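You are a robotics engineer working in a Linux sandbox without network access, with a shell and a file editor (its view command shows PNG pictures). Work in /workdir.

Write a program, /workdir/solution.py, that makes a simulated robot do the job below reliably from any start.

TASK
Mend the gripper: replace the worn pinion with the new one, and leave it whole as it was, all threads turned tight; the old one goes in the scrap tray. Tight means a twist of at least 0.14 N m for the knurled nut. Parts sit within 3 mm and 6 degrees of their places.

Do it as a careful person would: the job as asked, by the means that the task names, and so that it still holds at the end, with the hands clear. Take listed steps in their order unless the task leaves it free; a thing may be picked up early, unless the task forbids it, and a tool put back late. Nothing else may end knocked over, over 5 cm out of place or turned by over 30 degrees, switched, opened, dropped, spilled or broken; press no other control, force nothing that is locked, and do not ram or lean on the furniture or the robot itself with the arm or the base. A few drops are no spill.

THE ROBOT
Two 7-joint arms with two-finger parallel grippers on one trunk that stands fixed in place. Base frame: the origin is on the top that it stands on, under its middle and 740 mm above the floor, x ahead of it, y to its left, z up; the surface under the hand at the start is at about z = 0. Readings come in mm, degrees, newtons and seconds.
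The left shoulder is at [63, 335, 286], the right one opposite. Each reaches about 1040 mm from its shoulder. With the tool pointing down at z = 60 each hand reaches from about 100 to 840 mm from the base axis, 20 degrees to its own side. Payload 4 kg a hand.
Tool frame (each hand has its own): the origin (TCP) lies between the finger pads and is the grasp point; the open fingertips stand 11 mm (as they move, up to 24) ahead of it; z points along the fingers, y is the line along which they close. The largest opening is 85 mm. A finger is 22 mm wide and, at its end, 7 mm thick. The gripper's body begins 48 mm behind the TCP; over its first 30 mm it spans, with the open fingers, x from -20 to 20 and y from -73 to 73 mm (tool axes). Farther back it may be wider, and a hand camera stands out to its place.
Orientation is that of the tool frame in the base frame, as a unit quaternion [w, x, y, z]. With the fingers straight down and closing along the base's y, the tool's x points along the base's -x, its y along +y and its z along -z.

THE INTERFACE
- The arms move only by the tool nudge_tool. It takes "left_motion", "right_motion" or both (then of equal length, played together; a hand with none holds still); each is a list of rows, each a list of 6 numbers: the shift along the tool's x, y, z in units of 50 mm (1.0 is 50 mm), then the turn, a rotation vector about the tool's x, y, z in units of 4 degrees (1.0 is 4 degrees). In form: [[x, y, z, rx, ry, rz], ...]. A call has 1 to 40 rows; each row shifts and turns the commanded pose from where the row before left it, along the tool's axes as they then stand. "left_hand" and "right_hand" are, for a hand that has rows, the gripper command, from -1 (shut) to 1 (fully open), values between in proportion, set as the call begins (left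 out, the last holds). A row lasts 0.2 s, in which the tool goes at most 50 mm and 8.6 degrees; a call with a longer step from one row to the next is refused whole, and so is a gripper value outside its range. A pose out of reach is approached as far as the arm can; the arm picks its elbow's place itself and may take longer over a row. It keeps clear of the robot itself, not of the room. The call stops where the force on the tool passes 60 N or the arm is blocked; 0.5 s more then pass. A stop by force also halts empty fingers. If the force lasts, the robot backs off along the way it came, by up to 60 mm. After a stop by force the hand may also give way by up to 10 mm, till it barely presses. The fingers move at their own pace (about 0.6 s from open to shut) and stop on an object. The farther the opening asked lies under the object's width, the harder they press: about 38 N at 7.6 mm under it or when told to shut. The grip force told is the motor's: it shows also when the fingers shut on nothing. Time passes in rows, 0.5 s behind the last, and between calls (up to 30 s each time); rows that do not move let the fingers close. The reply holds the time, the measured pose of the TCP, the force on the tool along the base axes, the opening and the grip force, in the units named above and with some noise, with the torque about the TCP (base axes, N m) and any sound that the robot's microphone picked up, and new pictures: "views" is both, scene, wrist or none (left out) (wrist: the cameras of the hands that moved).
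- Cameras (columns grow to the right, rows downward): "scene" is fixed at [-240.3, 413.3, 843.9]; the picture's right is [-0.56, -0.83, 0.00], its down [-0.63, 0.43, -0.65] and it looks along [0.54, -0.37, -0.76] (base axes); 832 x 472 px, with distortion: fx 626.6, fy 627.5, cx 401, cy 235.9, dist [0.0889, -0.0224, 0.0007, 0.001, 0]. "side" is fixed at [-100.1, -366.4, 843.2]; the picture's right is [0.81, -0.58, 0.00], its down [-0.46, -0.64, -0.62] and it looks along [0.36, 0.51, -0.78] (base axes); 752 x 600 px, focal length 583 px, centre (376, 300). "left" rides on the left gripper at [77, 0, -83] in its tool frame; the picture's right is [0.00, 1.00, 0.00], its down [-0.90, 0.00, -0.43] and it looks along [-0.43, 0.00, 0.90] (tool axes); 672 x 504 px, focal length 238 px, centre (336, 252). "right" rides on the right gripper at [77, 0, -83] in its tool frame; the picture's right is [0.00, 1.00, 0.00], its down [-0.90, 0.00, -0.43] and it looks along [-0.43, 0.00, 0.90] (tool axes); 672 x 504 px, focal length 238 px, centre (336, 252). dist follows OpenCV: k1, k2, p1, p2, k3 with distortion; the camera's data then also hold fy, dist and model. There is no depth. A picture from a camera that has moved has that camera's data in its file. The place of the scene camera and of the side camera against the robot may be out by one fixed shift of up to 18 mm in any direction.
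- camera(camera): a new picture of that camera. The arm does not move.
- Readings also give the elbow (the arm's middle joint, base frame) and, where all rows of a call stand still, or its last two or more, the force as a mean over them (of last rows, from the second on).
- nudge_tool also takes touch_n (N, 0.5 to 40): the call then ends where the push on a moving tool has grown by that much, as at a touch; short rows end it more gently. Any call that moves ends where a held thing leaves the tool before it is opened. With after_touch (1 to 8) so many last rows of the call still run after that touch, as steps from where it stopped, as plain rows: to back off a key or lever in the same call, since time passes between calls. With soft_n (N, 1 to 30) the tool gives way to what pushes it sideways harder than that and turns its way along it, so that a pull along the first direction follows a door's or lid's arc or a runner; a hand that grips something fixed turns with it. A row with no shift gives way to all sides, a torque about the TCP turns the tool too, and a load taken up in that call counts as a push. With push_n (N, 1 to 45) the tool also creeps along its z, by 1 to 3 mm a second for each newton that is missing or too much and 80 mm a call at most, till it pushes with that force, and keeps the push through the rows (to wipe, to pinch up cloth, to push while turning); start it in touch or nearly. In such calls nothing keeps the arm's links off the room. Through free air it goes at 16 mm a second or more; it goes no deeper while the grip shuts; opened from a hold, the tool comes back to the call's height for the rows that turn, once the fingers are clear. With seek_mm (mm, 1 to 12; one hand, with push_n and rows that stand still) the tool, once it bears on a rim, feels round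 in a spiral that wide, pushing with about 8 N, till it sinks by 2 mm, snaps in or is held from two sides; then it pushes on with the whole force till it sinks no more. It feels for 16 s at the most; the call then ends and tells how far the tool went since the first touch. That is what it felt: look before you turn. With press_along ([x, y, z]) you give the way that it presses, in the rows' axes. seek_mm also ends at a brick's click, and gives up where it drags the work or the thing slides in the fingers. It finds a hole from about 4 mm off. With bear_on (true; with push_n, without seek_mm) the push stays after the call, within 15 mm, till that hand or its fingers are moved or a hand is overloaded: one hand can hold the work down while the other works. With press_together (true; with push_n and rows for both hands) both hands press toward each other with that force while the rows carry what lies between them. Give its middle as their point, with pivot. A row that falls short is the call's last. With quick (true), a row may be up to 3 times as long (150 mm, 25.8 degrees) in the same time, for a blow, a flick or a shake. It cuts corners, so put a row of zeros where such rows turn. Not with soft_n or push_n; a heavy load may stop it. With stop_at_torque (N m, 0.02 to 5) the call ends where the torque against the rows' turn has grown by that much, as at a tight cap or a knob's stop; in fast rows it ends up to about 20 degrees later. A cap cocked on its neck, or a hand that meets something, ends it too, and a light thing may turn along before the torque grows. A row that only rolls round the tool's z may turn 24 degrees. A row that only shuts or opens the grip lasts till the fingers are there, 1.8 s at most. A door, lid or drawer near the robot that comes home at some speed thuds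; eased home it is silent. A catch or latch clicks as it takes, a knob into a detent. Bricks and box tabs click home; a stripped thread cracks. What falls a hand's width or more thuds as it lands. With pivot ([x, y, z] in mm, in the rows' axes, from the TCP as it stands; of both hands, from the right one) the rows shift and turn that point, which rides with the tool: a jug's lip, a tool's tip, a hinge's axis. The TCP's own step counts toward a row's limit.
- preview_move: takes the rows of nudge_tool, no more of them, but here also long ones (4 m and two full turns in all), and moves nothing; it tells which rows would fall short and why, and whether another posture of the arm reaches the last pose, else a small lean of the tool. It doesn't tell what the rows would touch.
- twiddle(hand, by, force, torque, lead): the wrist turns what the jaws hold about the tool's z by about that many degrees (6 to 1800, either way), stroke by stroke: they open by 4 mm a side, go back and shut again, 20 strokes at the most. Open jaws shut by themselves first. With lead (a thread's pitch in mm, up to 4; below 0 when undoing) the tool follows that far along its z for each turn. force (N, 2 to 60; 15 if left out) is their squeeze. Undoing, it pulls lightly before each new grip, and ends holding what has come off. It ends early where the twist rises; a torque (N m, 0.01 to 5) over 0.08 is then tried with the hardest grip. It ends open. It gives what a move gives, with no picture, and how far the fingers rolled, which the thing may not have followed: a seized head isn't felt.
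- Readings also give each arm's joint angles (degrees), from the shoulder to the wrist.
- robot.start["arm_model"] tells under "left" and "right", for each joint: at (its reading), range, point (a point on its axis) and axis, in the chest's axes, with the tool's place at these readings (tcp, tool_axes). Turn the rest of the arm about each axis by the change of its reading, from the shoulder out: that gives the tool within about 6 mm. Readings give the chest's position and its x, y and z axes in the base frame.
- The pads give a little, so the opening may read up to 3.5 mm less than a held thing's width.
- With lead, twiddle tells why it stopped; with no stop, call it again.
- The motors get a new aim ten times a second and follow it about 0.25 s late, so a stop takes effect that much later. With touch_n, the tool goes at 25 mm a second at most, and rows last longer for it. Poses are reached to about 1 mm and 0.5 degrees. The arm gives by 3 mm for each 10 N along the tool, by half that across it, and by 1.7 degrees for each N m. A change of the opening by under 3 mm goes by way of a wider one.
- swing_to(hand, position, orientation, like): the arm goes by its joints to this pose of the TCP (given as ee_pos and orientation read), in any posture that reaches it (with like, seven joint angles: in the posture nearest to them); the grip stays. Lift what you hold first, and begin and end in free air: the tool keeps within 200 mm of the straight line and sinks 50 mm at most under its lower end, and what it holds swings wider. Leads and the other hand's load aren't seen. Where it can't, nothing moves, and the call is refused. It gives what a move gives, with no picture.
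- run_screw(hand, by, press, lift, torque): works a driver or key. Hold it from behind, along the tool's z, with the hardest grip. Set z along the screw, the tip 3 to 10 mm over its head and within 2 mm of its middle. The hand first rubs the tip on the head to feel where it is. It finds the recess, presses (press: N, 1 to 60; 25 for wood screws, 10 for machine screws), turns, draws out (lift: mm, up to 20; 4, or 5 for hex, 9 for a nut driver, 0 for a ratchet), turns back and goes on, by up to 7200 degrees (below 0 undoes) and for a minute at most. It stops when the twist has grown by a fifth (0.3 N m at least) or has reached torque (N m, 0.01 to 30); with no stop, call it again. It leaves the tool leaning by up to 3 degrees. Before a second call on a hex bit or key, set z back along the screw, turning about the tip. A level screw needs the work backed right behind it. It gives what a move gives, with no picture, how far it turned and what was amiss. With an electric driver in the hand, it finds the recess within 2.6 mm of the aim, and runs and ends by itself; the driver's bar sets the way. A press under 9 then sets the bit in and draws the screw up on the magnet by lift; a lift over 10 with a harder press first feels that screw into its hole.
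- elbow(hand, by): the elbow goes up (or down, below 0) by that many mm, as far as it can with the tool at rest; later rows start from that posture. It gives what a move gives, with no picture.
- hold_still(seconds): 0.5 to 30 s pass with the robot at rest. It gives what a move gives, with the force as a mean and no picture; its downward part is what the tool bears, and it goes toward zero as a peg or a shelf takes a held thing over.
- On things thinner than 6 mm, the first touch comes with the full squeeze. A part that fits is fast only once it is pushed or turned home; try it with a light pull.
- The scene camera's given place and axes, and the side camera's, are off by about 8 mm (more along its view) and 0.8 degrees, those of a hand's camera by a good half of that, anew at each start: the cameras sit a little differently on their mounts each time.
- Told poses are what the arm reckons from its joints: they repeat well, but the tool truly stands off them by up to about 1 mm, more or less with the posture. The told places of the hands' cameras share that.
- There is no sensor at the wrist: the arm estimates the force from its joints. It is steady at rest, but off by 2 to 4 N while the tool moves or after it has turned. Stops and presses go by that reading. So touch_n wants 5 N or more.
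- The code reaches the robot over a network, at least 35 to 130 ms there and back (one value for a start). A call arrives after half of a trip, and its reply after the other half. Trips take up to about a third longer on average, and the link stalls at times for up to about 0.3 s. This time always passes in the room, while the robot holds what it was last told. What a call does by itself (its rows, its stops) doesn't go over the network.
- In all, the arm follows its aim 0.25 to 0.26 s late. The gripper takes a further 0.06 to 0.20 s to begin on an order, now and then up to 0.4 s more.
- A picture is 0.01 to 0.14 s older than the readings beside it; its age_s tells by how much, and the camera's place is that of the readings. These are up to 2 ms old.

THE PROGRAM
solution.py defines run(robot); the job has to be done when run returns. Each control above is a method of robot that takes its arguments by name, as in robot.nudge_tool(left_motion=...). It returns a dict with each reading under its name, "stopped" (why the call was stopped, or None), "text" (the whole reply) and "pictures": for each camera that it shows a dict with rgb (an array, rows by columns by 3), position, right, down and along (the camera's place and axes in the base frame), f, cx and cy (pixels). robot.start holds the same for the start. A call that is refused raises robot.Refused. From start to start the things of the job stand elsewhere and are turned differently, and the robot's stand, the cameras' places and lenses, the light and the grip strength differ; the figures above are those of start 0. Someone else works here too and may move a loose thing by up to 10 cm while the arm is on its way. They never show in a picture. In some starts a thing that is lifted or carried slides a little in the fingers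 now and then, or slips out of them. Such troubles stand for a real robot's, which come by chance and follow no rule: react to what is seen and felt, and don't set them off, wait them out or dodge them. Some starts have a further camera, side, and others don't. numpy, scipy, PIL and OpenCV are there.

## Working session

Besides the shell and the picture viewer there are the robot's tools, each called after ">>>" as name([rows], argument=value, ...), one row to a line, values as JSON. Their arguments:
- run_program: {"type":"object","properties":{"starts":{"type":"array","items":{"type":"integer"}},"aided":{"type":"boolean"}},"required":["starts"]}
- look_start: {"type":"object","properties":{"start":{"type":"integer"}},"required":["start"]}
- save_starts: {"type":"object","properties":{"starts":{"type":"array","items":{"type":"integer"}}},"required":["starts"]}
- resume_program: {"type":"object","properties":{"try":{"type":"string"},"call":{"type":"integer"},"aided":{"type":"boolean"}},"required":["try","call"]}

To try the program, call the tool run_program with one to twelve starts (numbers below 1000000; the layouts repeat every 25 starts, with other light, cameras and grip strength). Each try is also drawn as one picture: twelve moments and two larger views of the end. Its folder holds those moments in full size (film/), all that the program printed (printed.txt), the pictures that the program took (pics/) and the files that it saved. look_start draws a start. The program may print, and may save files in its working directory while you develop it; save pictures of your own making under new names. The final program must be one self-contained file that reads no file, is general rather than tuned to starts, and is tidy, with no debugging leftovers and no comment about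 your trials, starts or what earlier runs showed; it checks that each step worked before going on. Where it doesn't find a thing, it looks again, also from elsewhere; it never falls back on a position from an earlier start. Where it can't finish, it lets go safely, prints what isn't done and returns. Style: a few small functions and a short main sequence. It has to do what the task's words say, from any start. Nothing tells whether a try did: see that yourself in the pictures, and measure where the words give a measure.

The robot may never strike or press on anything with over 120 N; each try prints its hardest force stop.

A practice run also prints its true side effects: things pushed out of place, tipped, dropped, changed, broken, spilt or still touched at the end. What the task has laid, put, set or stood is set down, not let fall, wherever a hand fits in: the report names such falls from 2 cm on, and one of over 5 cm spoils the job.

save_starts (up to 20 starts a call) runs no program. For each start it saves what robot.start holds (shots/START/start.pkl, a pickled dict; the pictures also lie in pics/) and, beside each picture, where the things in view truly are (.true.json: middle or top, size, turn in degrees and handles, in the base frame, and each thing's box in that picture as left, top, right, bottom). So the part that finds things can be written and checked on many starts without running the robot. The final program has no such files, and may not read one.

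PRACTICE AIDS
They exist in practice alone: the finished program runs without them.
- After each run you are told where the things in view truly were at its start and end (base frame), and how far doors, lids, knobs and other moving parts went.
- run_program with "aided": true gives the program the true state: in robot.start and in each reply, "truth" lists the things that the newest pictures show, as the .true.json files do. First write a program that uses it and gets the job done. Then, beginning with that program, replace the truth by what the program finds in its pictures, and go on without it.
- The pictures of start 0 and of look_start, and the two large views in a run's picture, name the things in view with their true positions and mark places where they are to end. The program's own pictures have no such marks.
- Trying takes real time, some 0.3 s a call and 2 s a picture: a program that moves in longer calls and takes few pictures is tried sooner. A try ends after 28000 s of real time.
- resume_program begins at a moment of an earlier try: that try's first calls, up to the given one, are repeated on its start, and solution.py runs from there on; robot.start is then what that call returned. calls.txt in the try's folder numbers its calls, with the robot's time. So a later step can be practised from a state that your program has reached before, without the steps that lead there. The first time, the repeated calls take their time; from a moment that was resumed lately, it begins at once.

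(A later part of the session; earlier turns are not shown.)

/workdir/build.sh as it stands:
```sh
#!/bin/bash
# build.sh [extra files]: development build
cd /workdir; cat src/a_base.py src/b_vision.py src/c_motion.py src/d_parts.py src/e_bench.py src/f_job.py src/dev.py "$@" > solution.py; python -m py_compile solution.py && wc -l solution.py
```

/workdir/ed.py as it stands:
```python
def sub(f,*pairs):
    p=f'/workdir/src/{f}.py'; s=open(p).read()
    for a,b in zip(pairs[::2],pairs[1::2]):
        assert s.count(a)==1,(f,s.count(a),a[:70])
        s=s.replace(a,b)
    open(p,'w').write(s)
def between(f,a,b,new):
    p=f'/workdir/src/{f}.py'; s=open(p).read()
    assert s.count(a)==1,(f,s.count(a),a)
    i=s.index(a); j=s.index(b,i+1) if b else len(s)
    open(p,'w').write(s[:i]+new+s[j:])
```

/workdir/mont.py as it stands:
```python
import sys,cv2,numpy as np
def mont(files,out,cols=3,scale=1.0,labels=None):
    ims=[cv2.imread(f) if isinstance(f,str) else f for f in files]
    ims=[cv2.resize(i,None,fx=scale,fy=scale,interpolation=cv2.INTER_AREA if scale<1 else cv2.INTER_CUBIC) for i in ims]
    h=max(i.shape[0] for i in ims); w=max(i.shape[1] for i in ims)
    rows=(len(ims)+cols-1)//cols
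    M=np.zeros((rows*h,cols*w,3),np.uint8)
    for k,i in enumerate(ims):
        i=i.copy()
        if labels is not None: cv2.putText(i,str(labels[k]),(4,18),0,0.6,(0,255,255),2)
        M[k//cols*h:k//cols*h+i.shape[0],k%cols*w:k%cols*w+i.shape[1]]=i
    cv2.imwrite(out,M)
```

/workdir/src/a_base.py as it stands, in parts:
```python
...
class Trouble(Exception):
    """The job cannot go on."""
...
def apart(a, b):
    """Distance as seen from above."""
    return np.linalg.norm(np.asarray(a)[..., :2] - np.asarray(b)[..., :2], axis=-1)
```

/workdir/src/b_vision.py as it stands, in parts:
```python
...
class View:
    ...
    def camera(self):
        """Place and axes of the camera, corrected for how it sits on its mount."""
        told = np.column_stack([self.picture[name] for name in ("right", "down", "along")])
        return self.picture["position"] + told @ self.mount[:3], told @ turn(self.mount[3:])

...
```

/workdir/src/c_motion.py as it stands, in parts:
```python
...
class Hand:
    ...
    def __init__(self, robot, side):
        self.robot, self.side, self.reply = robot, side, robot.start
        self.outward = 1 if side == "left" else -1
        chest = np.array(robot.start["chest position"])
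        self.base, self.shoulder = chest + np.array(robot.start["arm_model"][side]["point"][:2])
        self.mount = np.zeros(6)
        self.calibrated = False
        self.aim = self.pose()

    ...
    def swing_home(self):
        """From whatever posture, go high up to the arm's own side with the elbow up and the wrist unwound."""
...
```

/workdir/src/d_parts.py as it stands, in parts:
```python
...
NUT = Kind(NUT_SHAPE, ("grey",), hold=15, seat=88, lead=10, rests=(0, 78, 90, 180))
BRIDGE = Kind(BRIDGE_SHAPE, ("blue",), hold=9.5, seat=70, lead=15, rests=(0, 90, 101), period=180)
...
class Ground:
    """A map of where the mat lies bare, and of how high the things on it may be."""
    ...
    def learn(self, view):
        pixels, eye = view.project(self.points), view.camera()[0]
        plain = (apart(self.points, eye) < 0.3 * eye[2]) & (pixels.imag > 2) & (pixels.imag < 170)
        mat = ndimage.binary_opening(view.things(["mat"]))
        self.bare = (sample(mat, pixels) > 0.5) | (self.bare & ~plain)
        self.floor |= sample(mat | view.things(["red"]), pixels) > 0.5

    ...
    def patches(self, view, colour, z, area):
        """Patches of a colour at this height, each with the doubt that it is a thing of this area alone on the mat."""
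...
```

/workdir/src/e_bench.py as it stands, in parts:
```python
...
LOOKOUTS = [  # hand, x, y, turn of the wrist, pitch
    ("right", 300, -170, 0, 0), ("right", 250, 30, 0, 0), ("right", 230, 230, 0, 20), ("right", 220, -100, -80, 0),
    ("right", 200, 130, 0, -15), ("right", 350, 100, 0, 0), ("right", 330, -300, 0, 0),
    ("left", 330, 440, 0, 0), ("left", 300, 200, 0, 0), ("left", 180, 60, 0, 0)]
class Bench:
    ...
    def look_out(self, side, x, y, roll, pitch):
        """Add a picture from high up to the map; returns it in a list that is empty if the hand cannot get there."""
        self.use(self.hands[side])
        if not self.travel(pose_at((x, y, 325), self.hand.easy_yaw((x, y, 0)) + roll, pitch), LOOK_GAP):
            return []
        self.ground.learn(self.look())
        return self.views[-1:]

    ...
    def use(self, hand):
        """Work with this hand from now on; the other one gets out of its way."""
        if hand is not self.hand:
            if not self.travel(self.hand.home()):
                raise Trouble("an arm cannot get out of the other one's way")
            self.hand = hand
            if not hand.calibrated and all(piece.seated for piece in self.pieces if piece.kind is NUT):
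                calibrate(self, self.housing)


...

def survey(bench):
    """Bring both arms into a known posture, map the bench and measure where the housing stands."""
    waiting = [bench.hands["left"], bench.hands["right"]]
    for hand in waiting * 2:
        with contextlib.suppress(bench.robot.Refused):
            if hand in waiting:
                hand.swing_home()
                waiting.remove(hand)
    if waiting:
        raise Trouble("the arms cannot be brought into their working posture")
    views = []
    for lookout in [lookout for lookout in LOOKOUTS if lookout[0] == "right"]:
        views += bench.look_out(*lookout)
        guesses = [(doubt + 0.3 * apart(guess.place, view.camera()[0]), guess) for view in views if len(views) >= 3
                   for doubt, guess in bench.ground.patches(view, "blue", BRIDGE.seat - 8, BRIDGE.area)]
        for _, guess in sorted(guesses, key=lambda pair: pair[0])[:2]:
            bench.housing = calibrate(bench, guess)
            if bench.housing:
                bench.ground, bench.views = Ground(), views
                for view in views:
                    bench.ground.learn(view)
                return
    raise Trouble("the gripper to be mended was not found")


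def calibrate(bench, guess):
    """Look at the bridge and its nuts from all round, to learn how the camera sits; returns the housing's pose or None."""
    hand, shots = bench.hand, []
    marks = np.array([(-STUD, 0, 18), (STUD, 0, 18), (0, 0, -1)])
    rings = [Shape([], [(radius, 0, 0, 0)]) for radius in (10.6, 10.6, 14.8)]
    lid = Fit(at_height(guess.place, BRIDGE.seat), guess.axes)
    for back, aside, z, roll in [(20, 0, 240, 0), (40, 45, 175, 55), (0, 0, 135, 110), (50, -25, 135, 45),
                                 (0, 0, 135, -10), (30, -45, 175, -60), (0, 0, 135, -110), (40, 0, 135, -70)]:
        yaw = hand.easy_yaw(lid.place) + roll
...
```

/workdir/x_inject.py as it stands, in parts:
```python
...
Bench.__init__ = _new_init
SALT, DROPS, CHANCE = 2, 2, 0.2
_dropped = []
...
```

```bash
cd /workdir && cat src/f_job.py src/dev.py
```

```text
# ---------------------------------------------------------------- taking and setting down

def seat_of(bench, piece):
    return Fit(bench.housing.carry(np.array([piece.stud * STUD, 0, piece.kind.seat])), bench.housing.axes)


def is_mounted(bench, piece):
    """Whether the piece stands on its axle or stud, home or not."""
    seat = seat_of(bench, piece).place
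    return piece.fit.tilt < 10 and apart(piece.fit.place, seat) < 3 and piece.fit.place[2] > seat[2] - 3


def working_yaw(bench, kind):
    easy = bench.hands["right"].easy_yaw(bench.housing.place)
    return easy + min((wrap(bench.housing.yaw + side * kind.slant - easy, 180) for side in (-1, 1)), key=abs)


def square_grasp(kind, place, yaw):
    return pose_at(place + UP * (FINGERTIP - kind.hold), yaw)


def upright_pitch(axis):
    """The pitch of the hand at which this direction of the tool frame points up; 0 if it runs from finger to finger."""
    return np.degrees(np.arctan2(axis[0], -axis[2])) * (abs(axis[1]) < 0.7)


def beyond_range(pitch):
    return abs(pitch - np.clip(pitch, *PITCH_RANGE))


def deepest_grip(piece, handle, axes, floor):
    """Where the fingertips of a hand so turned cover most of the handle's core, and how much they lack (0 to 3)."""
    core, width = handle.core, handle.span
    tips = core.mean(axis=0) + np.mgrid[-12:13:2, 0:1, -5:10].reshape(3, -1).T @ axes.T
    opened = tips[:, None] + (hand_points(width + PLAY)[0] - FINGERTIP * UP) @ axes.T
    blocked = (opened[..., 2] < np.maximum(floor(opened), piece.kind.bottom(piece.fit) + 1.4)).any(axis=1)
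    pads = [(x, side * (width / 2 + 1.5), z) for x in range(-11, 12, 2) for side in (-1, 1) for z in (0, -5, -10, -15)]
    pads = (tips[:, None] + pads @ axes.T - piece.fit.place) @ piece.fit.axes
    for margin in (-2, 2) if abs(axes[:, 1] @ piece.fit.axes[:, 2]) < 0.2 else ():
        blocked |= piece.kind.shape.holds(pads + margin * UP).any(axis=1)
    x, _, z = ((core - tips[:, None]) @ axes).T
    lacks = 3 - np.clip(np.minimum(11 - abs(x), -z), 0, 3).mean(axis=0) * ~blocked
    best = np.argmin(lacks + 0.02 * abs(x.mean(axis=0)) - 0.001 * z.mean(axis=0))
    return tips[best], lacks[best]


def grasps(bench, piece, handle):
    """Poses that take a loose piece, with costs that favour a deep, square grip from which it can be stood up."""
    relief = ndimage.maximum_filter(bench.relief(), 2)
    for yaw, pitch in itertools.product(handle.yaws, PITCHES):
        axes = tool_axes(pose_at(piece.middle, yaw, pitch))
        tip, lack = deepest_grip(piece, handle, axes, lambda points: bench.standing_at(points, relief) + 1)
        pose, axis = pose_at(tip - FINGERTIP * axes[:, 2], yaw, pitch), piece.fit.axes[:, 2] @ axes
        level = upright_pitch(axis)
        effort = 0.3 * abs(level) + beyond_range(level) + 30 * (beyond_range(level) > STEADY) + 100 * abs(axis[1])
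        if lack < 2.5:
            yield pose, 5 * lack + effort + 25 * sum(np.abs(wrap(pose - miss)).max() < 25 for miss in piece.misses)


def close_on(bench, piece, pose, width):
    """Go down round the piece and grip it."""
    hand = bench.hand
    if hand.feel_to(pose[2], step=4, force=8) > pose[2] + 2.5:
        raise Mishap("the fingers met something on their way down")
    if not -4 < hand.set_gap(width - 9) - width < 1.7:
        raise Mishap("the fingers did not close on it")
    axes, bench.width = tool_axes(pose), width
    bench.grip = Fit((piece.fit.place - hand.read("ee_pos")) @ axes, axes.T @ piece.fit.axes)
    bench.grip.place[1] -= bench.grip.carry(-UP * piece.kind.height / 2)[1]  # the fingers centre it


def is_held(bench):
    hand = bench.hand
    return bench.load and hand.read("finger_force") > 5 and -4 < hand.read("finger_gap") - bench.width < 2.2


def check_grip(bench):
    if not is_held(bench):
        raise Mishap("it is no longer in the fingers")


def lift(bench, piece, by):
    """Raise the gripped piece slowly and make sure that it came along."""
    bench.load, piece.seated = piece, False
    goal = bench.hand.aim[2] + by
    if bench.hand.feel_to(goal, step=4, force=15) < goal - 3:
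        bench.load = None
        raise Mishap("it is stuck")
    check_grip(bench)


def let_go(bench):
    """Open the fingers a little and draw them up."""
    hand, bench.load = bench.hand, None
    hand.set_gap(max(hand.read("finger_gap") + 10, 26))
    hand.move([raised(hand.aim, min(45, max(0, 330 - hand.aim[2])))], step=15)


def take_out(bench, piece):
    """Lift a piece off the axle or the studs."""
    pose = bench.hand.unwound(square_grasp(piece.kind, piece.fit.place, working_yaw(bench, piece.kind)))
    if not bench.travel(pose, piece.kind.width + 9, hover=piece.kind.hold + 12):
        raise Trouble("the housing is out of reach")
    close_on(bench, piece, pose, piece.kind.width)
    lift(bench, piece, piece.kind.lead + 6)


def pick_up(bench, piece):
    ways = [(handle, *zip(*options)) for handle in piece.handles() if (options := list(grasps(bench, piece, handle)))]
    bench.upset |= apart(piece.middle, bench.housing.place) < 60
    for handle, poses, costs in sorted(ways, key=lambda way: min(way[2])):
        for hand in bench.hands_for(piece.middle):
            bench.use(hand)
            pose = bench.reach(poses, handle.span + PLAY, hover=26, costs=np.array(costs), target=piece)
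            if pose is not None:
                piece.misses.append(pose)
                close_on(bench, piece, pose, handle.width)
                lift(bench, piece, 20)
                return piece.misses.clear()
    raise Mishap("the hands cannot get at it")


def take(bench, piece):
    """Get a piece into the hand, off the housing or from wherever it lies."""
    if not piece.seated:
        locate(bench, piece)
    if is_mounted(bench, piece):
        bench.use(bench.hands["right"])
        (unscrew if piece.kind is NUT else take_out)(bench, piece)
    else:
        pick_up(bench, piece)


def take_squarely(bench, piece):
    """Get a piece into the right hand, upright and from straight above; if need be, stand it somewhere better first."""
    for _ in range(5):
        take(bench, piece)
        if bench.hand.side == "right" and abs(bench.hand.aim[4]) < 3 and piece.fit.tilt < 1:
            return
        put_aside(bench)
    raise Mishap("it does not stand up")


def held_at(bench):
    pose = bench.hand.pose()
    return Fit(pose[:3] + tool_axes(pose) @ bench.grip.place, tool_axes(pose) @ bench.grip.axes)


def placings(bench, point, leans):
    """Poses that set the piece in the hand on the point: upright, or else on its side and handy for the next grasp."""
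    yaws, pitch = YAWS, upright_pitch(bench.grip.axes[:, 2])
    if beyond_range(pitch) > STEADY:
        next_grasps = [pose_at(point + 28 * UP, yaw, PITCH_RANGE[0]) for yaw in YAWS]
        yaws = [pose[3] + 180 * (pitch < 0) for pose in bench.ranked(bench.hand, next_grasps, 36)[:12]] or YAWS
        pitch -= np.copysign(90, pitch)
    poses = np.array([pose_at(point, yaw, np.clip(pitch, *PITCH_RANGE) + lean) for yaw in yaws for lean in leans])
    hull, fingers = (points @ tool_axes(poses).mT for points in
                     (bench.grip.carry(bench.load.kind.shape.hull), hand_points(bench.width)[0]))
    poses[:, :3] -= np.c_[hull[..., :2].mean(axis=1), np.hstack([hull, fingers])[..., 2].min(axis=1)]
    return poses


def set_down(bench, points, leans=(0,)):
    """Set the piece in the hand on the first of these points that it reaches."""
    hand, piece = bench.hand, bench.load
    for point in points:
        pose = bench.reach(placings(bench, point, leans), hover=18)
        if pose is not None:
            break
    else:
        raise Mishap("there is no place to set it down")
    check_grip(bench)
    if hand.feel_to(pose[2] - 6, force=5) > pose[2] + 2:  # an early stop may be the arm's own friction
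        hand.feel_to(pose[2] - 6, force=5)
    note("set_down", piece.name, point, hand.aim[2] - pose[2])
    if hand.aim[2] > pose[2] + 10:
        bench.ground.bare[apart(bench.ground.points, point) < 20] = False
        raise Mishap("something is in the way")
    piece.fit = Fit(point + UP * piece.kind.height, turn(UP * held_at(bench).yaw))
    let_go(bench)
    if not seen_at(bench, piece, piece.fit, within=5):
        locate(bench, piece)


def free_spots(bench, piece):
    """Other bare places on the mat that the right hand reaches well, the roomiest and nearest to the housing first."""
    points, heights = bench.ground.points, bench.heights()
    room = ndimage.distance_transform_edt(heights == 0) * Ground.CELL - piece.kind.radius
    headroom = ndimage.distance_transform_edt(heights < 100) * Ground.CELL
    room[apart(points, bench.hands["left"].base) < 170] = 0
    stretch = apart(points, bench.hands["right"].base)
    merit = (np.minimum(room, 35) + 0.3 * np.minimum(headroom, 110) + 0.2 * np.minimum(points[..., 0], 120)
             - 0.05 * apart(points, bench.housing.place))
    merit[(room < 5) | (stretch < 280) | (stretch > 620) | (apart(points, piece.middle) < 50)] = -np.inf
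    for _ in range(20):
        spot = points[np.unravel_index(np.argmax(merit), merit.shape)]
        if np.isfinite(merit.max()):
            yield spot
        merit[apart(points, spot) < 50] = -np.inf


def put_aside(bench):
    set_down(bench, free_spots(bench, bench.load))


def free_hand(bench):
    """After a mishap: set down what the hand still holds, or keep in mind where it was lost, and draw back."""
    for _ in range(2):
        with contextlib.suppress(Mishap):
            if is_held(bench):
                return put_aside(bench)
    if is_held(bench):
        bench.hand.feel_to(FINGERTIP)
    if bench.load:
        lost, piece = held_at(bench), bench.load
        below = bench.heights(without=piece)[bench.ground.cell(lost.place)]
        z = piece.kind.height + 0.6 * below * (below > Ground.CLUTTER)
        piece.fit, seat = Fit(at_height(lost.place, z), turn(UP * lost.yaw)), seat_of(bench, piece)
        if apart(lost.place, seat.place) < 8:
            piece.fit = Fit(seat.place + 3 * UP, seat.axes)
    let_go(bench)


# ---------------------------------------------------------------- fitting and screwing

def stands_on_teeth(piece, above_seat):
    return piece.kind is NEW_PINION and 6 < above_seat < 14


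def slide_on(bench, piece, yaw, short=0.0):
    """Lower the piece in the hand on to its axle or stud, to `short` above its seat; returns how far it stays off that."""
    hand, seat, hover = bench.hand, seat_of(bench, piece), piece.kind.lead - short + 6
    pose = hand.unwound(pose_at(seat.place + short * UP, yaw))
    pose[:3] -= tool_axes(pose) @ bench.grip.place
    if not bench.travel(pose, hover=hover):
        raise Trouble("the housing is out of reach")
    check_grip(bench)
    hand.feel_to(pose[2] - 3)
    note("slide_on", piece.name, pose, hand.aim[2] - pose[2])
    if hand.aim[2] > pose[2] + 1.5 and not stands_on_teeth(piece, hand.aim[2] - pose[2]):
        hand.play([STILL] * 3, push_n=7, seek_mm=3)
        hand.aim = hand.pose()
    for twist in (7, -7, 14):
        if stands_on_teeth(piece, hand.aim[2] - pose[2]):
            hand.move([raised(hand.aim, 3), raised(pose, 14) + [0, 0, 0, twist, 0, 0]])
            hand.feel_to(pose[2] - 3)
    check_grip(bench)
    if hand.aim[2] > pose[2] + min(piece.kind.lead / 3, 5):
        hand.move([raised(hand.aim, pose[2] + hover + 4 - hand.aim[2])], step=5)
        raise Mishap("it does not go on")
    piece.fit = seat
    return hand.aim[2] - pose[2]


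def confirm_seated(bench, piece, in_doubt=False):
    seat = seat_of(bench, piece)
    if in_doubt or not seen_at(bench, piece, seat, within=1.6):
        locate(bench, piece)
        if np.abs(piece.fit.place - seat.place).max() > 2.2 or piece.fit.tilt > 6:
            raise Mishap("it does not sit home")
    piece.fit, piece.seated = seat, True


def centre_racks(bench):
    """Bring the racks back to their places by closing the fingers on each jaw."""
    bench.use(bench.hands["right"])
    for side in (-1, 1):
        top = bench.housing.carry(np.array([0, side * JAW, 73 + FINGERTIP]))
        pose = bench.reach([pose_at(top, bench.housing.yaw + half_turn) for half_turn in (0, 180)], gap=30, hover=14)
        if pose is not None and bench.hand.feel_to(pose[2], force=8) < pose[2] + 2:
            bench.hand.set_gap(0)
        let_go(bench)
    bench.upset = False


def stroke(hand, by, squeeze):
    """Grip the nut and roll the wrist."""
    if abs(hand.set_gap(NUT.width - squeeze) - NUT.width) > 3:
        raise Mishap("it is not between the fingers")
    hand.move([hand.aim + [0, 0, 0, by, 0, 0]])


def wind_back(hand, pose):
    hand.set_gap(NUT.width + 8)
    hand.move([hand.aim + [0, 0, 0, pose[3] - hand.aim[3], 0, 0], pose])


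def comes_free(hand):
    """Pull a little at the gripped nut: the arm gives if the thread still holds."""
    start, aim = hand.read("ee_pos")[2], hand.aim
    hand.play(rows_between(aim, raised(aim, 5), 1.7) + [STILL])
    hand.aim = raised(aim, 5)
    note("pull", hand.read("ee_pos")[2] - start, hand.read("force"))
    if hand.read("ee_pos")[2] > start + 3:
        return True
    hand.move([aim])
    return False


def unscrew(bench, nut):
    """Turn a nut off its stud, stroke by stroke, and lift it."""
    hand, undone = bench.hand, np.clip(nut.fit.place[2] - NUT.seat, 0, THREAD)
    pose = square_grasp(NUT, nut.fit.place, hand.easy_yaw(nut.fit.place))
    if not bench.travel(pose, NUT.width + 10, hover=NUT.hold + 10):
        raise Trouble("the housing is out of reach")
    pose[3] -= STROKE / 2
    hand.move([raised(pose, NUT.hold + 10)])
    close_on(bench, nut, pose, NUT.width)
    for turns in undone + np.arange(1, 16) * STROKE / 360:
        stroke(hand, STROKE, 9)
        if turns > THREAD and comes_free(hand):
            return lift(bench, nut, 10)
        wind_back(hand, raised(pose, min(turns, THREAD) - undone))
    raise Mishap("it does not come off")


def run_down(hand, seat):
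    """Turn the nut that has been set on its stud down with a light grip, then tighten it."""
    start = square_grasp(NUT, seat.place + (THREAD - 0.3) * UP, hand.easy_yaw(seat.place) + STROKE / 2)
    hand.move([raised(start, -1.2) - [0, 0, 0, STROKE / 2, 0, 0]])
    stroke(hand, -STROKE / 2, 9)
    for turns in (np.arange(8) + 0.5) * STROKE / 360:
        wind_back(hand, raised(start, -turns))
        stroke(hand, -STROKE, 4)
    wind_back(hand, square_grasp(NUT, seat.place + UP, hand.easy_yaw(seat.place)))
    for _ in range(2):
        hand.reply = hand.robot.twiddle(hand=hand.side, by=900, lead=1.0, torque=TIGHTENING)
        hand.aim = hand.pose()
        if "torque" in (hand.reply["stopped"] or ""):
            return
    raise Mishap("it does not come tight")


# ---------------------------------------------------------------- the job

def fetch(bench, piece):
    """Find the spare part, and bring it near if it is not well within the right hand's reach."""
    locate(bench, piece)
    if bench.hand.side == "left" or apart(piece.fit.place, bench.hands["right"].base) > 620:
        pick_up(bench, piece)
        put_aside(bench)


def take_off(bench, piece):
    """Park a piece on the mat, unless it has already come to lie there."""
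    if not piece.seated:
        locate(bench, piece)
    if bench.heights(without=piece)[bench.ground.cell(piece.middle)] > 0:
        take(bench, piece)
        put_aside(bench)


def scrap(bench, piece):
    tray = find_tray(bench)
    take(bench, piece)
    outward = heading(bearing_of(tray.place - bench.hand.base))
    set_down(bench, [at_height(tray.place, 4) + 18 * outward], leans=(0, -7, -14, -21))
    tray = find_tray(bench)
    note("in_tray", (piece.middle - tray.place) @ tray.axes)
    if np.any(np.abs((piece.middle - tray.place) @ tray.axes) > np.array(TRAY) / 2 + [-2, -2, 4]):
        raise Mishap("it is not in the tray")


def fit_in(bench, piece):
    """Put a piece on the axle, its teeth or holes in line, and see that it is home."""
    if bench.upset:
        take_off(bench, piece)
        centre_racks(bench)
    take_squarely(bench, piece)
    yaw = working_yaw(bench, piece.kind)
    if piece.kind.period:
        lead = held_at(bench).yaw - bench.hand.pose()[3]
        ideal = yaw if piece.kind is NEW_PINION else bench.hand.easy_yaw(bench.housing.place)
        yaw = ideal + wrap(bench.housing.yaw - lead - ideal, piece.kind.period)
    left_over = slide_on(bench, piece, yaw)
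    let_go(bench)
    confirm_seated(bench, piece, in_doubt=left_over > 1.8)


def screw_on(bench, nut):
    take_squarely(bench, nut)
    seat = seat_of(bench, nut)
    slide_on(bench, nut, bench.hand.easy_yaw(seat.place), short=THREAD - 0.3)
    bench.load = None
    run_down(bench.hand, seat)
    let_go(bench)
    confirm_seated(bench, nut)


def persist(bench, step, piece):
    """Do a step; after a mishap, look where the piece is now and begin the step again."""
    for _ in range(8):
        try:
            return step(bench, piece)
        except (Mishap, bench.robot.Refused) as mishap:
            print(f"The {piece.name}: {mishap}.")
            note("MISHAP", piece.name, mishap)
            piece.seated = False
            bench.upset |= apart(bench.hand.aim, bench.housing.place) < 60
            with contextlib.suppress(Mishap, bench.robot.Refused):
                free_hand(bench)
    raise Trouble(f"the {piece.name} gives trouble again and again")


def run(robot):
    bench = Bench(robot)
    nuts = [Piece("first nut", NUT, stud=-1), Piece("second nut", NUT, stud=1)]
    bridge, bearing = Piece("bridge", BRIDGE), Piece("bearing", BEARING)
    worn, new = Piece("worn pinion", WORN_PINION), Piece("new pinion", NEW_PINION)
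    bench.pieces = [*nuts, bridge, bearing, worn, new]
    steps = [(fetch, new), *((take_off, piece) for piece in (*nuts, bridge, bearing)), (scrap, worn),
             *((fit_in, piece) for piece in (new, bearing, bridge)), *((screw_on, nut) for nut in nuts)]
    try:
        survey(bench)
        for piece in (*nuts, bridge, bearing, worn):
            piece.fit, piece.seated = seat_of(bench, piece), True
        while steps:
            persist(bench, *steps[0])
            steps.pop(0)
    except (Trouble, robot.Refused) as trouble:
        undone = ", ".join(f"{step.__name__.replace('_', ' ')} the {piece.name}" for step, piece in steps)
        print(f"Stopped, because {trouble}. Not done: {undone}.")
        with contextlib.suppress(Trouble, robot.Refused):
            free_hand(bench)
    with contextlib.suppress(Trouble, robot.Refused):
        bench.travel(bench.hand.home())


# ======== development wrapper (not part of the final program) ========
import pickle as _pickle, time as _time, traceback as _tb
_trace = open('trace.txt', 'w')
_log = []
def note(*a):
    _trace.write('   # ' + ' '.join(str(np.round(x, 2).tolist()) if isinstance(x, (np.ndarray, float, np.floating)) else str(x) for x in a) + '\n'); _trace.flush()
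class _Spy:
    def __init__(self, robot):
        self._r = robot; self.start = robot.start; self.Refused = robot.Refused; self._n = 0; self._t0 = _time.time(); self._late = False; self._seen = {}; self.last = robot.start; self.truth = []
    def __getattr__(self, name):
        f = getattr(self._r, name)
        def call(**k):
            self._n += 1
            if _time.time() - self._t0 > 2700 and not self._late:
                self._late = True; raise KeyError('WATCHDOG')
            side = k.get('hand') or k.get('camera') or ('left' if 'left_motion' in k else 'right')
            try:
                r = f(**k)
            except self.Refused as e:
                _trace.write(f'{self._n} {name} REFUSED {e}\n'); raise
            opts = {a: (round(b, 2) if isinstance(b, float) else b) for a, b in k.items() if not a.endswith('motion') and a not in ('hand', 'camera', 'orientation', 'like')}
            s = f"{self._n} {name[:5]} {side[0]}{len(k.get(side + '_motion', []))} {opts or ''} "
            if name == 'preview_move':
                s += r['text'][:150].replace('\n', ' ')
            elif f'{side}_ee_pos' in r:
                self.last = r
                ax = Rotation.from_quat(np.roll(r[f'{side}_orientation'], -1)).as_matrix()
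                e = Rotation.from_matrix(ax * [-1, 1, -1]).as_euler('ZYX', degrees=True)
                s += f"t{r['clock']} {r[side + '_ee_pos']} {np.round(e, 1).tolist()} F{r[side + '_force']} Mz{r[side + '_moment'][2]} g{r[side + '_finger_gap']}/{r[side + '_finger_force']} J{np.round(r[side + '_joint angles']).astype(int).tolist()}"
                if r.get('stopped'): s += ' STOP ' + r['stopped'][:110]
                s += ' '.join(' !' + l[:160] for l in r['text'].split('\n') if l and not l.startswith(('left', 'right', 'chest', 'clock', 'stopped', 'pic')))
                for t in r.get('truth', []):
                    if 'centre' in t and t['name'] in ('pinion', 'worn pinion', 'ball bearing', 'bearing bridge', 'knurled nut') and r[side + '_finger_force'] > 4:
                        rel = ax.T @ (np.array(t['centre']) - r[side + '_ee_pos'])
                        if np.linalg.norm(rel - [0, 0, 22]) < 12: s += f" <{t['name']} rel{np.round(rel, 1).tolist()} tilt{t['tilt']}>"
            if r.get('truth'): self.truth = r['truth']
            _log.append((self._n, name, k, {a: b for a, b in r.items() if a != 'pictures'}, {c: {a: b for a, b in p.items() if a != 'rgb'} for c, p in r.get('pictures', {}).items()}))
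            _trace.write(s.replace(', ', ',') + '\n'); _trace.flush()
            return r
        return call
_run = run
def run(robot):
    t0 = _time.time(); spy = _Spy(robot)
    try:
        (experiment if 'experiment' in globals() else _run)(spy)
    except Exception:
        print(_tb.format_exc()[-900:])
    import resource; print('real', round(_time.time() - t0), 'sim', spy.last['clock'], 'calls', spy._n, 'MB', resource.getrusage(resource.RUSAGE_SELF).ru_maxrss // 1024)
    _pickle.dump(_log, open('log.pkl', 'wb'))
_NAMES = {'first nut': 'knurled nut', 'second nut': 'knurled nut', 'nut': 'knurled nut', 'bridge': 'bearing bridge', 'bearing': 'ball bearing', 'worn pinion': 'worn pinion', 'new pinion': 'pinion'}
def truth_of(bench, piece, fit):
    ts = [t for t in bench.robot.truth if t['name'] == _NAMES[piece.name] and 'centre' in t]
    if not ts: return ''
    t = min(ts, key=lambda t: apart(t['centre'], fit.place))
    return f"TRUE {t['centre']} yaw {t['yaw']} tilt {t['tilt']}"
def restore(robot, run, fitted=()):
    """Rebuild the bench's state for a resumed try."""
    import json, re
    robot.start = dict(robot.start)
    robot.start.setdefault('arm_model', {s: {'point': [[60, y * 330, -128.3], [63, y * 334.5, 0]]} for s, y in (('left', 1), ('right', -1))})
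    bench = Bench(robot)
    line = [l for l in open(f'/workdir/runs/{run}/trace.txt') if '# calibration' in l][0]
    c = np.array(json.loads(line[line.index('['):line.index(']') + 1]))
    bench.hand.mount[:] = c[:6]; bench.hand.calibrated = True
    bench.housing = Fit(at_height(c[6:8], 0), turn(UP * c[8]))
    bench.hand.move([raised(bench.hand.aim, max(0, 325 - bench.hand.aim[2]))])
    things = {}
    for l in LOOKOUTS[:3]:
        bench.look_out(*l)
        for t in robot.truth:
            if 'centre' in t: things[t['name'], tuple(np.round(np.array(t['centre'][:2]) / 8))] = t
    kinds = {'nut': NUT, 'bridge': BRIDGE, 'bearing': BEARING, 'worn pinion': WORN_PINION, 'new pinion': NEW_PINION}
    for name, kind in kinds.items():
        for (n, _), t in things.items():
            if n == _NAMES[name]:
                fit = Fit(np.array(t['centre']) + UP * kind.height / 2, turn(UP * (t['yaw'] + 90)))
                bench.pieces.append(Piece(name, kind, (-1, 1)[len(bench.pieces) % 2] * (kind is NUT), fit, t['centre'][2] > 30))
    return bench
def true_place(bench, piece, near):
    ts = [t for t in bench.robot.truth if t['name'] == _NAMES[piece.name] and 'centre' in t]
    return min(ts, key=lambda t: apart(t['centre'], near)) if ts else None
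```

```bash
cd /workdir && cat t_one.py && python t_one.py 027_start12 NEW_PINION 58.6,-61.3,3 325 328 331
```

```text
"""t_one.py run KIND x,y,z calls... : masks and fallen fit"""
from t_back import *
run=load_run(sys.argv[1]); b=bench_of(run); kind=eval(sys.argv[2]); p=np.array(eval(sys.argv[3]),float)
views=[look(b,run,int(n)) for n in sys.argv[4:]]
kind.proof=-9
fit=fit_fallen(kind,views,p,np.eye(3))
print(fit.place,fit.axes[:,2],fit.match,kind.shape.likeness(fit,views,[v.things(kind.colours) for v in views]))
print([round(v.sample(blurred(v.things(['seal']),12*v.scale_at(p)),p).item(),3) for v in views])
a=[draw(v,kind.shape,fit,dots=False,s=4) for v in views]
c=[]
for v in views:
    v.rgb=np.dstack([v.things(['seal'])*180,v.things(kind.colours)*100,v.backdrop*100]).astype(np.float32); c.append(draw(v,kind.shape,fit,s=4))
cv2.imwrite('v/m.png',np.vstack([np.hstack(a),np.hstack(c)]))
[ 67.22 -67.46   5.97] [ 0.83 -0.35 -0.44] 0.16769982515451298 0.32366997
[0.0, 0.0, 0.0]
```

View /workdir/v/m.png

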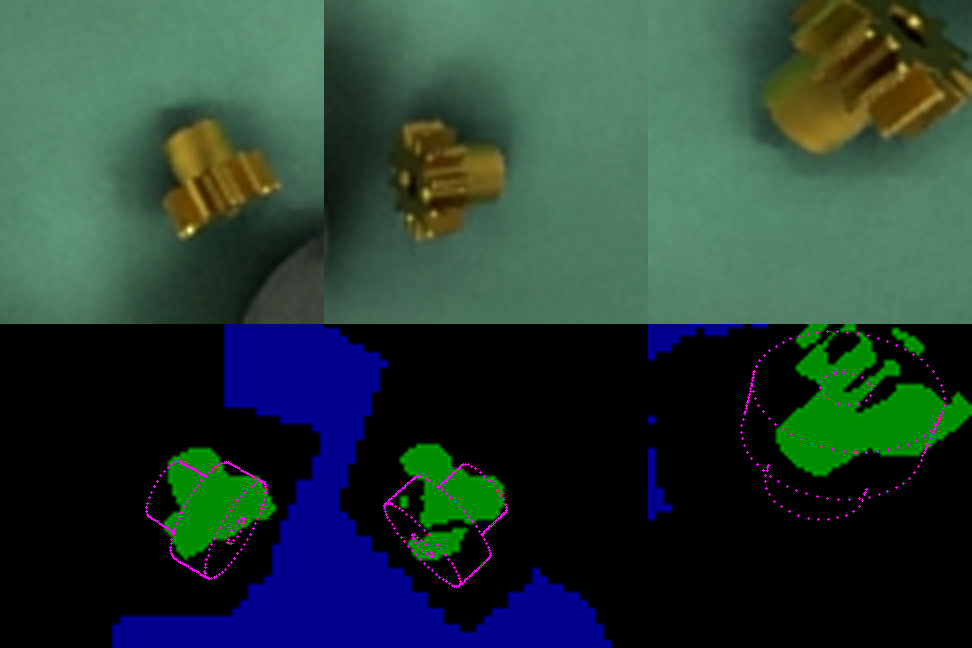

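```bash
cd /workdir && cat t_back.py | head -60; cat t_lib.py | head -50; sed -n '318,345p' runs/027_start12/trace.txt | cut -c1-220 | head -5; grep -n '^32[0-9] \|^33[0-3] \|fallen\|blob' runs/027_start12/trace.txt | cut -c1-200 | sed -n 1,40p
```

```text
from t_lib import *
class R:
    start={'chest position':[0,0,286],'arm_model':{s:{'point':[[60,y*330,-128.3],[63,y*334.5,0]]} for s,y in (('left',1),('right',-1))}}
    for s in ('left','right'): start[s+'_orientation']=[0,0,1,0]; start[s+'_ee_pos']=[300,0,300]
def bench_of(run):
    b=Bench(R); c=run[1]['right']; b.housing=Fit(at_height(c[6:8],0),turn(UP*c[8]))
    for n in list(run[0])[:3]: b.ground.learn(view_of(run,n))
    return b
def look(b,run,n):
    b.hand.look=lambda: view_of(run,n)
    return b.look()
if __name__=='__main__':
    ims=[]
    for r,ns,seated in (('021_start3',(113,116,146,158),1),('021_start14',(270,273),0),('021_start21',(570,573),1)):
        run=load_run(r); b=bench_of(run)
        if seated:
            b.pieces=[Piece('n',NUT,1),Piece('b',BRIDGE)]
            for p in b.pieces: p.fit=seat_of(b,p)
        for n in ns:
            if n not in run[0]: n=min(run[0],key=lambda k:abs(k-n))
            t0=time.time(); v=look(b,run,n); t1=time.time()-t0
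            kind=NUT if seated else BEARING
            print(r,n,round(t1,2),[(col[0],round(d),p.place[:2].round().astype(int).tolist()) for col in kind.colours for d,p in b.ground.patches(v,col,0.7*kind.height,kind.area) if d<200])
            im=np.clip(v.rgb*1.3,0,255); im[v.backdrop]*=0.45; im[v.things(['grey'])]=(255,0,255)
            ims.append(cv2.resize(im.astype(np.uint8)[:,:,::-1],None,fx=0.55,fy=0.55))
    cv2.imwrite('v/m.png',np.vstack([np.hstack(ims[i:i+4]) for i in range(0,8,4)]))
import pickle,time,sys,glob,os,re,json
for _f in ('a_base','b_vision','c_motion','d_parts','e_bench','f_job'): exec(open(f'/workdir/src/{_f}.py').read())
from mont import mont
np.set_printoptions(suppress=True,linewidth=160,precision=2)
def note(*a): pass
def load_run(run):
    """dict: my call number -> (picture dict, reply)"""
    d=f'/workdir/runs/{run}'
    log=pickle.load(open(d+'/log.pkl','rb'))
    fs=[f for f in sorted(glob.glob(d+'/pics/*.png'),key=lambda f:int(os.path.basename(f).split('_')[0])) if not os.path.basename(f).startswith('000')]
    calls=[(n,r,p) for n,name,k,r,p in log if p]
    fs=fs[len(fs)-len(calls):]
    out={}
    for (n,r,p),f in zip(calls,fs):
        side=list(p)[0]; out[n]=(dict(p[side],file=f,side=side),r)
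    mounts={}
    side='right'
    for l in open(d+'/trace.txt'):
        m=re.match(r'\d+ \w+ ([lr])',l)
        if m: side={'l':'left','r':'right'}[m.group(1)]
        if '# calibration' in l: mounts[side]=np.array(json.loads(l[l.index('['):l.index(']')+1]))
    return out,mounts
def view_of(run,n):
    out,mounts=run
    p=dict(out[n][0]); p['rgb']=cv2.imread(p['file'])[:,:,::-1].copy()
    return View(p,mounts.get(p['side'],np.zeros(6))[:6].copy(),out[n][1].get(p['side']+'_finger_gap',70))
def draw(view,shape,fit,w=40,s=5,label=None,dots=True):
    c=view.project(fit.place); u,v=int(c.real),int(c.imag)
    im=cv2.resize(cv2.getRectSubPix(np.clip(view.rgb*1.4,0,255).astype(np.uint8)[:,:,::-1].copy(),(2*w+1,2*w+1),(u,v)),None,fx=s,fy=s,interpolation=cv2.INTER_CUBIC)
    if dots:
        p,t=shape.edges(fit,view.camera()[0])
        for q in view.project(fit.place+p@fit.axes.T):
            cv2.circle(im,(int(round((q.real-u+w+.5)*s-.5)),int(round((q.imag-v+w+.5)*s-.5))),1,(255,0,255),-1)
    if label: cv2.putText(im,str(label),(4,16),0,0.5,(0,255,255),1)
    return im
275 camer r0  
276 previ r1  every row is in reach
277 previ r10  every row is in reach
278 nudge r12 {'right_hand': 0.65} t489.4 [167.5,-23.3,96.5] [135.1,-0.1,-0.2] F[1.3,0.6,-0.3] Mz-0.13 g69.9/0.0 J[94,24,31,127,-23,34,-91]
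279 camer r0  
307:   # blob [163.7, -15.25, 50.5] 1.0199999809265137
312:   # fallen [167.39, -22.42, 42.33] [0.54, -0.72, -0.44] 0.27 0.54
313:   # fallen [167.27, -22.4, 42.3] [0.53, -0.72, -0.45] 0.27 0.54
324:   # blob [162.39, -14.92, 53.0] 1.0
329:   # fallen [167.5, -22.3, 42.65] [0.53, -0.72, -0.44] 0.28 0.59
330:   # fallen [167.52, -22.38, 42.74] [0.53, -0.73, -0.44] 0.27 0.58
378:320 previ r12  every row is in reach
379:321 nudge r13  t580.6 [328.8,-461.6,360.6] [154.3,0.1,-0.1] F[-4.0,-2.0,-2.3] Mz-0.04 g69.9/0.0 J[120,3,152,99,-2,83,7]
380:322 previ l18  every row is in reach
381:323 nudge l19 {'left_hand': 0.65} t586.2 [56.2,-62.3,151.6] [90.1,-0.2,0.2] F[-0.3,-2.2,1.8] Mz0.12 g70.5/0.0 J[53,34,-55,109,33,55,-33]
382:324 elbow l0 {'by': 36.81} t588.0 [56.6,-62.0,151.8] [90.1,-0.2,0.2] F[-1.7,-1.9,1.4] Mz0.21 g70.5/0.1 J[74,25,-22,109,12,48,-12]
383:325 camer l0  
384:326 previ l8  every row is in reach
385:327 nudge l9 {'left_hand': 0.65} t591.4 [55.9,-61.8,151.8] [-150.0,-0.1,0.2] F[-1.9,-2.1,1.4] Mz0.11 g70.5/0.0 J[130,31,57,112,-32,55,-87]
386:328 camer l0  
388:   # blob [58.58, -61.34, 3.0] 0.949999988079071
389:329 previ l16  every row is in reach
390:330 nudge l33 {'left_hand': 0.65} t600.5 [49.5,-137.4,73.3] [-30.0,0.2,-0.1] F[0.4,0.7,-0.2] Mz-0.1 g70.5/0.0 J[82,39,-13,100,12,42,108]
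391:331 camer l0  
392:   # fallen [59.37, -60.23, -18.87] [-0.0, -0.0, -1.0] 0.37 0.53
393:   # fallen [65.15, -62.15, -16.93] [0.26, -0.04, -0.96] 0.41 0.56
395:332 previ l1  every row is in reach
396:333 previ l21  every row is in reach
439:   # blob [57.98, -62.74, 3.0] 0.9700000286102295
443:   # fallen [59.54, -60.47, -19.75] [0.0, -0.0, -1.0] 0.37 0.54
444:   # fallen [61.86, -57.52, -17.37] [0.19, 0.17, -0.97] 0.38 0.57
```

```bash
cd /workdir && python - <<'E'
import glob,re,json,os
seen={}
for d in sorted(glob.glob('runs/0[12]*_start*')):
    s=int(d.split('start')[1])%25
    if not os.path.exists(d+'/trace.txt'): continue
    c=[l for l in open(d+'/trace.txt') if '# calibration' in l]
    if not c: continue
    v=[json.loads(l[l.index('['):l.index(']')+1]) for l in c]
    if len(v[0])<9: continue
    e=seen.setdefault(s,[v[0][6:9],0,0]); e[1]+=len(c)>1; e[2]+=1
for s in sorted(seen): print(s,[round(x) for x in seen[s][0]],'left used',seen[s][1],'of',seen[s][2])
E
for r in runs/024_* runs/025_* runs/027_*; do n=$(grep -c '^[0-9]* camer l' $r/trace.txt); [ $n -gt 0 ] && echo $r leftpics $n cal $(grep -c '# calibration' $r/trace.txt); done
```

```text
0 [216, 82, 41] left used 0 of 5
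1 [162, 69, -7] left used 0 of 4
2 [245, 79, -9] left used 0 of 3
3 [170, 81, 23] left used 0 of 5
4 [238, 39, 16] left used 0 of 4
5 [156, 67, -12] left used 0 of 3
6 [224, 49, 24] left used 0 of 6
7 [162, -32, 24] left used 1 of 5
8 [192, 58, -27] left used 0 of 3
9 [166, 46, -10] left used 0 of 4
10 [211, 73, -18] left used 0 of 4
11 [198, -13, -4] left used 1 of 2
12 [167, 21, 30] left used 0 of 4
13 [202, 81, -8] left used 1 of 3
14 [187, 31, 5] left used 0 of 4
15 [136, 39, -12] left used 0 of 4
16 [190, 62, -9] left used 0 of 3
17 [206, 100, 16] left used 0 of 3
18 [165, 85, 26] left used 0 of 3
19 [135, 70, -6] left used 0 of 3
20 [210, 37, -13] left used 0 of 3
21 [174, 123, 17] left used 0 of 4
22 [155, 59, 19] left used 0 of 3
23 [178, 88, 30] left used 0 of 3
24 [176, 44, -36] left used 0 of 2
runs/024_start120 leftpics 3 cal 1
runs/027_start12 leftpics 9 cal 1
runs/027_start19 leftpics 3 cal 1
runs/027_start21 leftpics 7 cal 1
```

```bash
cd /workdir && cat > e23.py <<'E'
from ed import *
sub('c_motion','''        self.mount = np.zeros(6)
        self.calibrated = False
''','''        self.mount = np.zeros(6)  # by how much the camera is shifted and turned from where it is said to be
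''')
sub('e_bench','''            self.hand = hand
            if not hand.calibrated and all(piece.seated for piece in self.pieces if piece.kind is NUT):
                calibrate(self, self.housing)
''','''            self.hand = hand
''')
sub('e_bench','''            hand.calibrated = True
''','')
between('e_bench','def survey(bench):','def calibrate(bench, guess):','''def make_ready(bench):
    """Bring both arms into a known posture; one may have to wait for the other."""
    waiting = [bench.hands["left"], bench.hands["right"]]
    for hand in waiting * 2:
        with contextlib.suppress(bench.robot.Refused):
            if hand in waiting:
                hand.swing_home()
                waiting.remove(hand)
    if waiting:
        raise Trouble("the arms cannot be brought into their working posture")


def find_housing(bench):
    """Look down from ever more lookouts for the blue bridge; returns the pictures taken."""
    views = []
    for lookout in [lookout for lookout in LOOKOUTS if lookout[0] == "right"]:
        views += bench.look_out(*lookout)
        guesses = [(doubt + 0.3 * apart(guess.place, view.camera()[0]), guess) for view in views if len(views) >= 3
                   for doubt, guess in bench.ground.patches(view, "blue", BRIDGE.seat - 8, BRIDGE.area)]
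        for _, guess in sorted(guesses, key=lambda pair: pair[0])[:2]:
            bench.housing = calibrate(bench, guess)
            if bench.housing:
                return views
    raise Trouble("the gripper to be mended was not found")


def survey(bench):
    """Measure where the housing stands, calibrate both hands' cameras on it and map the bench."""
    make_ready(bench)
    views = find_housing(bench)
    bench.ground, bench.views = Ground(), views
    for view in views:
        bench.ground.learn(view)
    bench.use(bench.hands["left"])
    calibrate(bench, bench.housing)
    bench.use(bench.hands["right"])


''')
E
cat ed.py; python e23.py; sed -i 's/; bench.hand.calibrated = True//' src/dev.py; grep -n 'def make_ready\|def calibrate\|calibrated' src/*.py; sed -i 's/SALT, DROPS, CHANCE = 2,/SALT, DROPS, CHANCE = 3,/' x_inject.py; ./build.sh x_inject.py
```

```text
def sub(f,*pairs):
    p=f'/workdir/src/{f}.py'; s=open(p).read()
    for a,b in zip(pairs[::2],pairs[1::2]):
        assert s.count(a)==1,(f,s.count(a),a[:70])
        s=s.replace(a,b)
    open(p,'w').write(s)
def between(f,a,b,new):
    p=f'/workdir/src/{f}.py'; s=open(p).read()
    assert s.count(a)==1,(f,s.count(a),a)
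    i=s.index(a); j=s.index(b,i+1) if b else len(s)
    open(p,'w').write(s[:i]+new+s[j:])
src/e_bench.py:178:def make_ready(bench):
src/e_bench.py:216:def calibrate(bench, guess):
1550 solution.py
```

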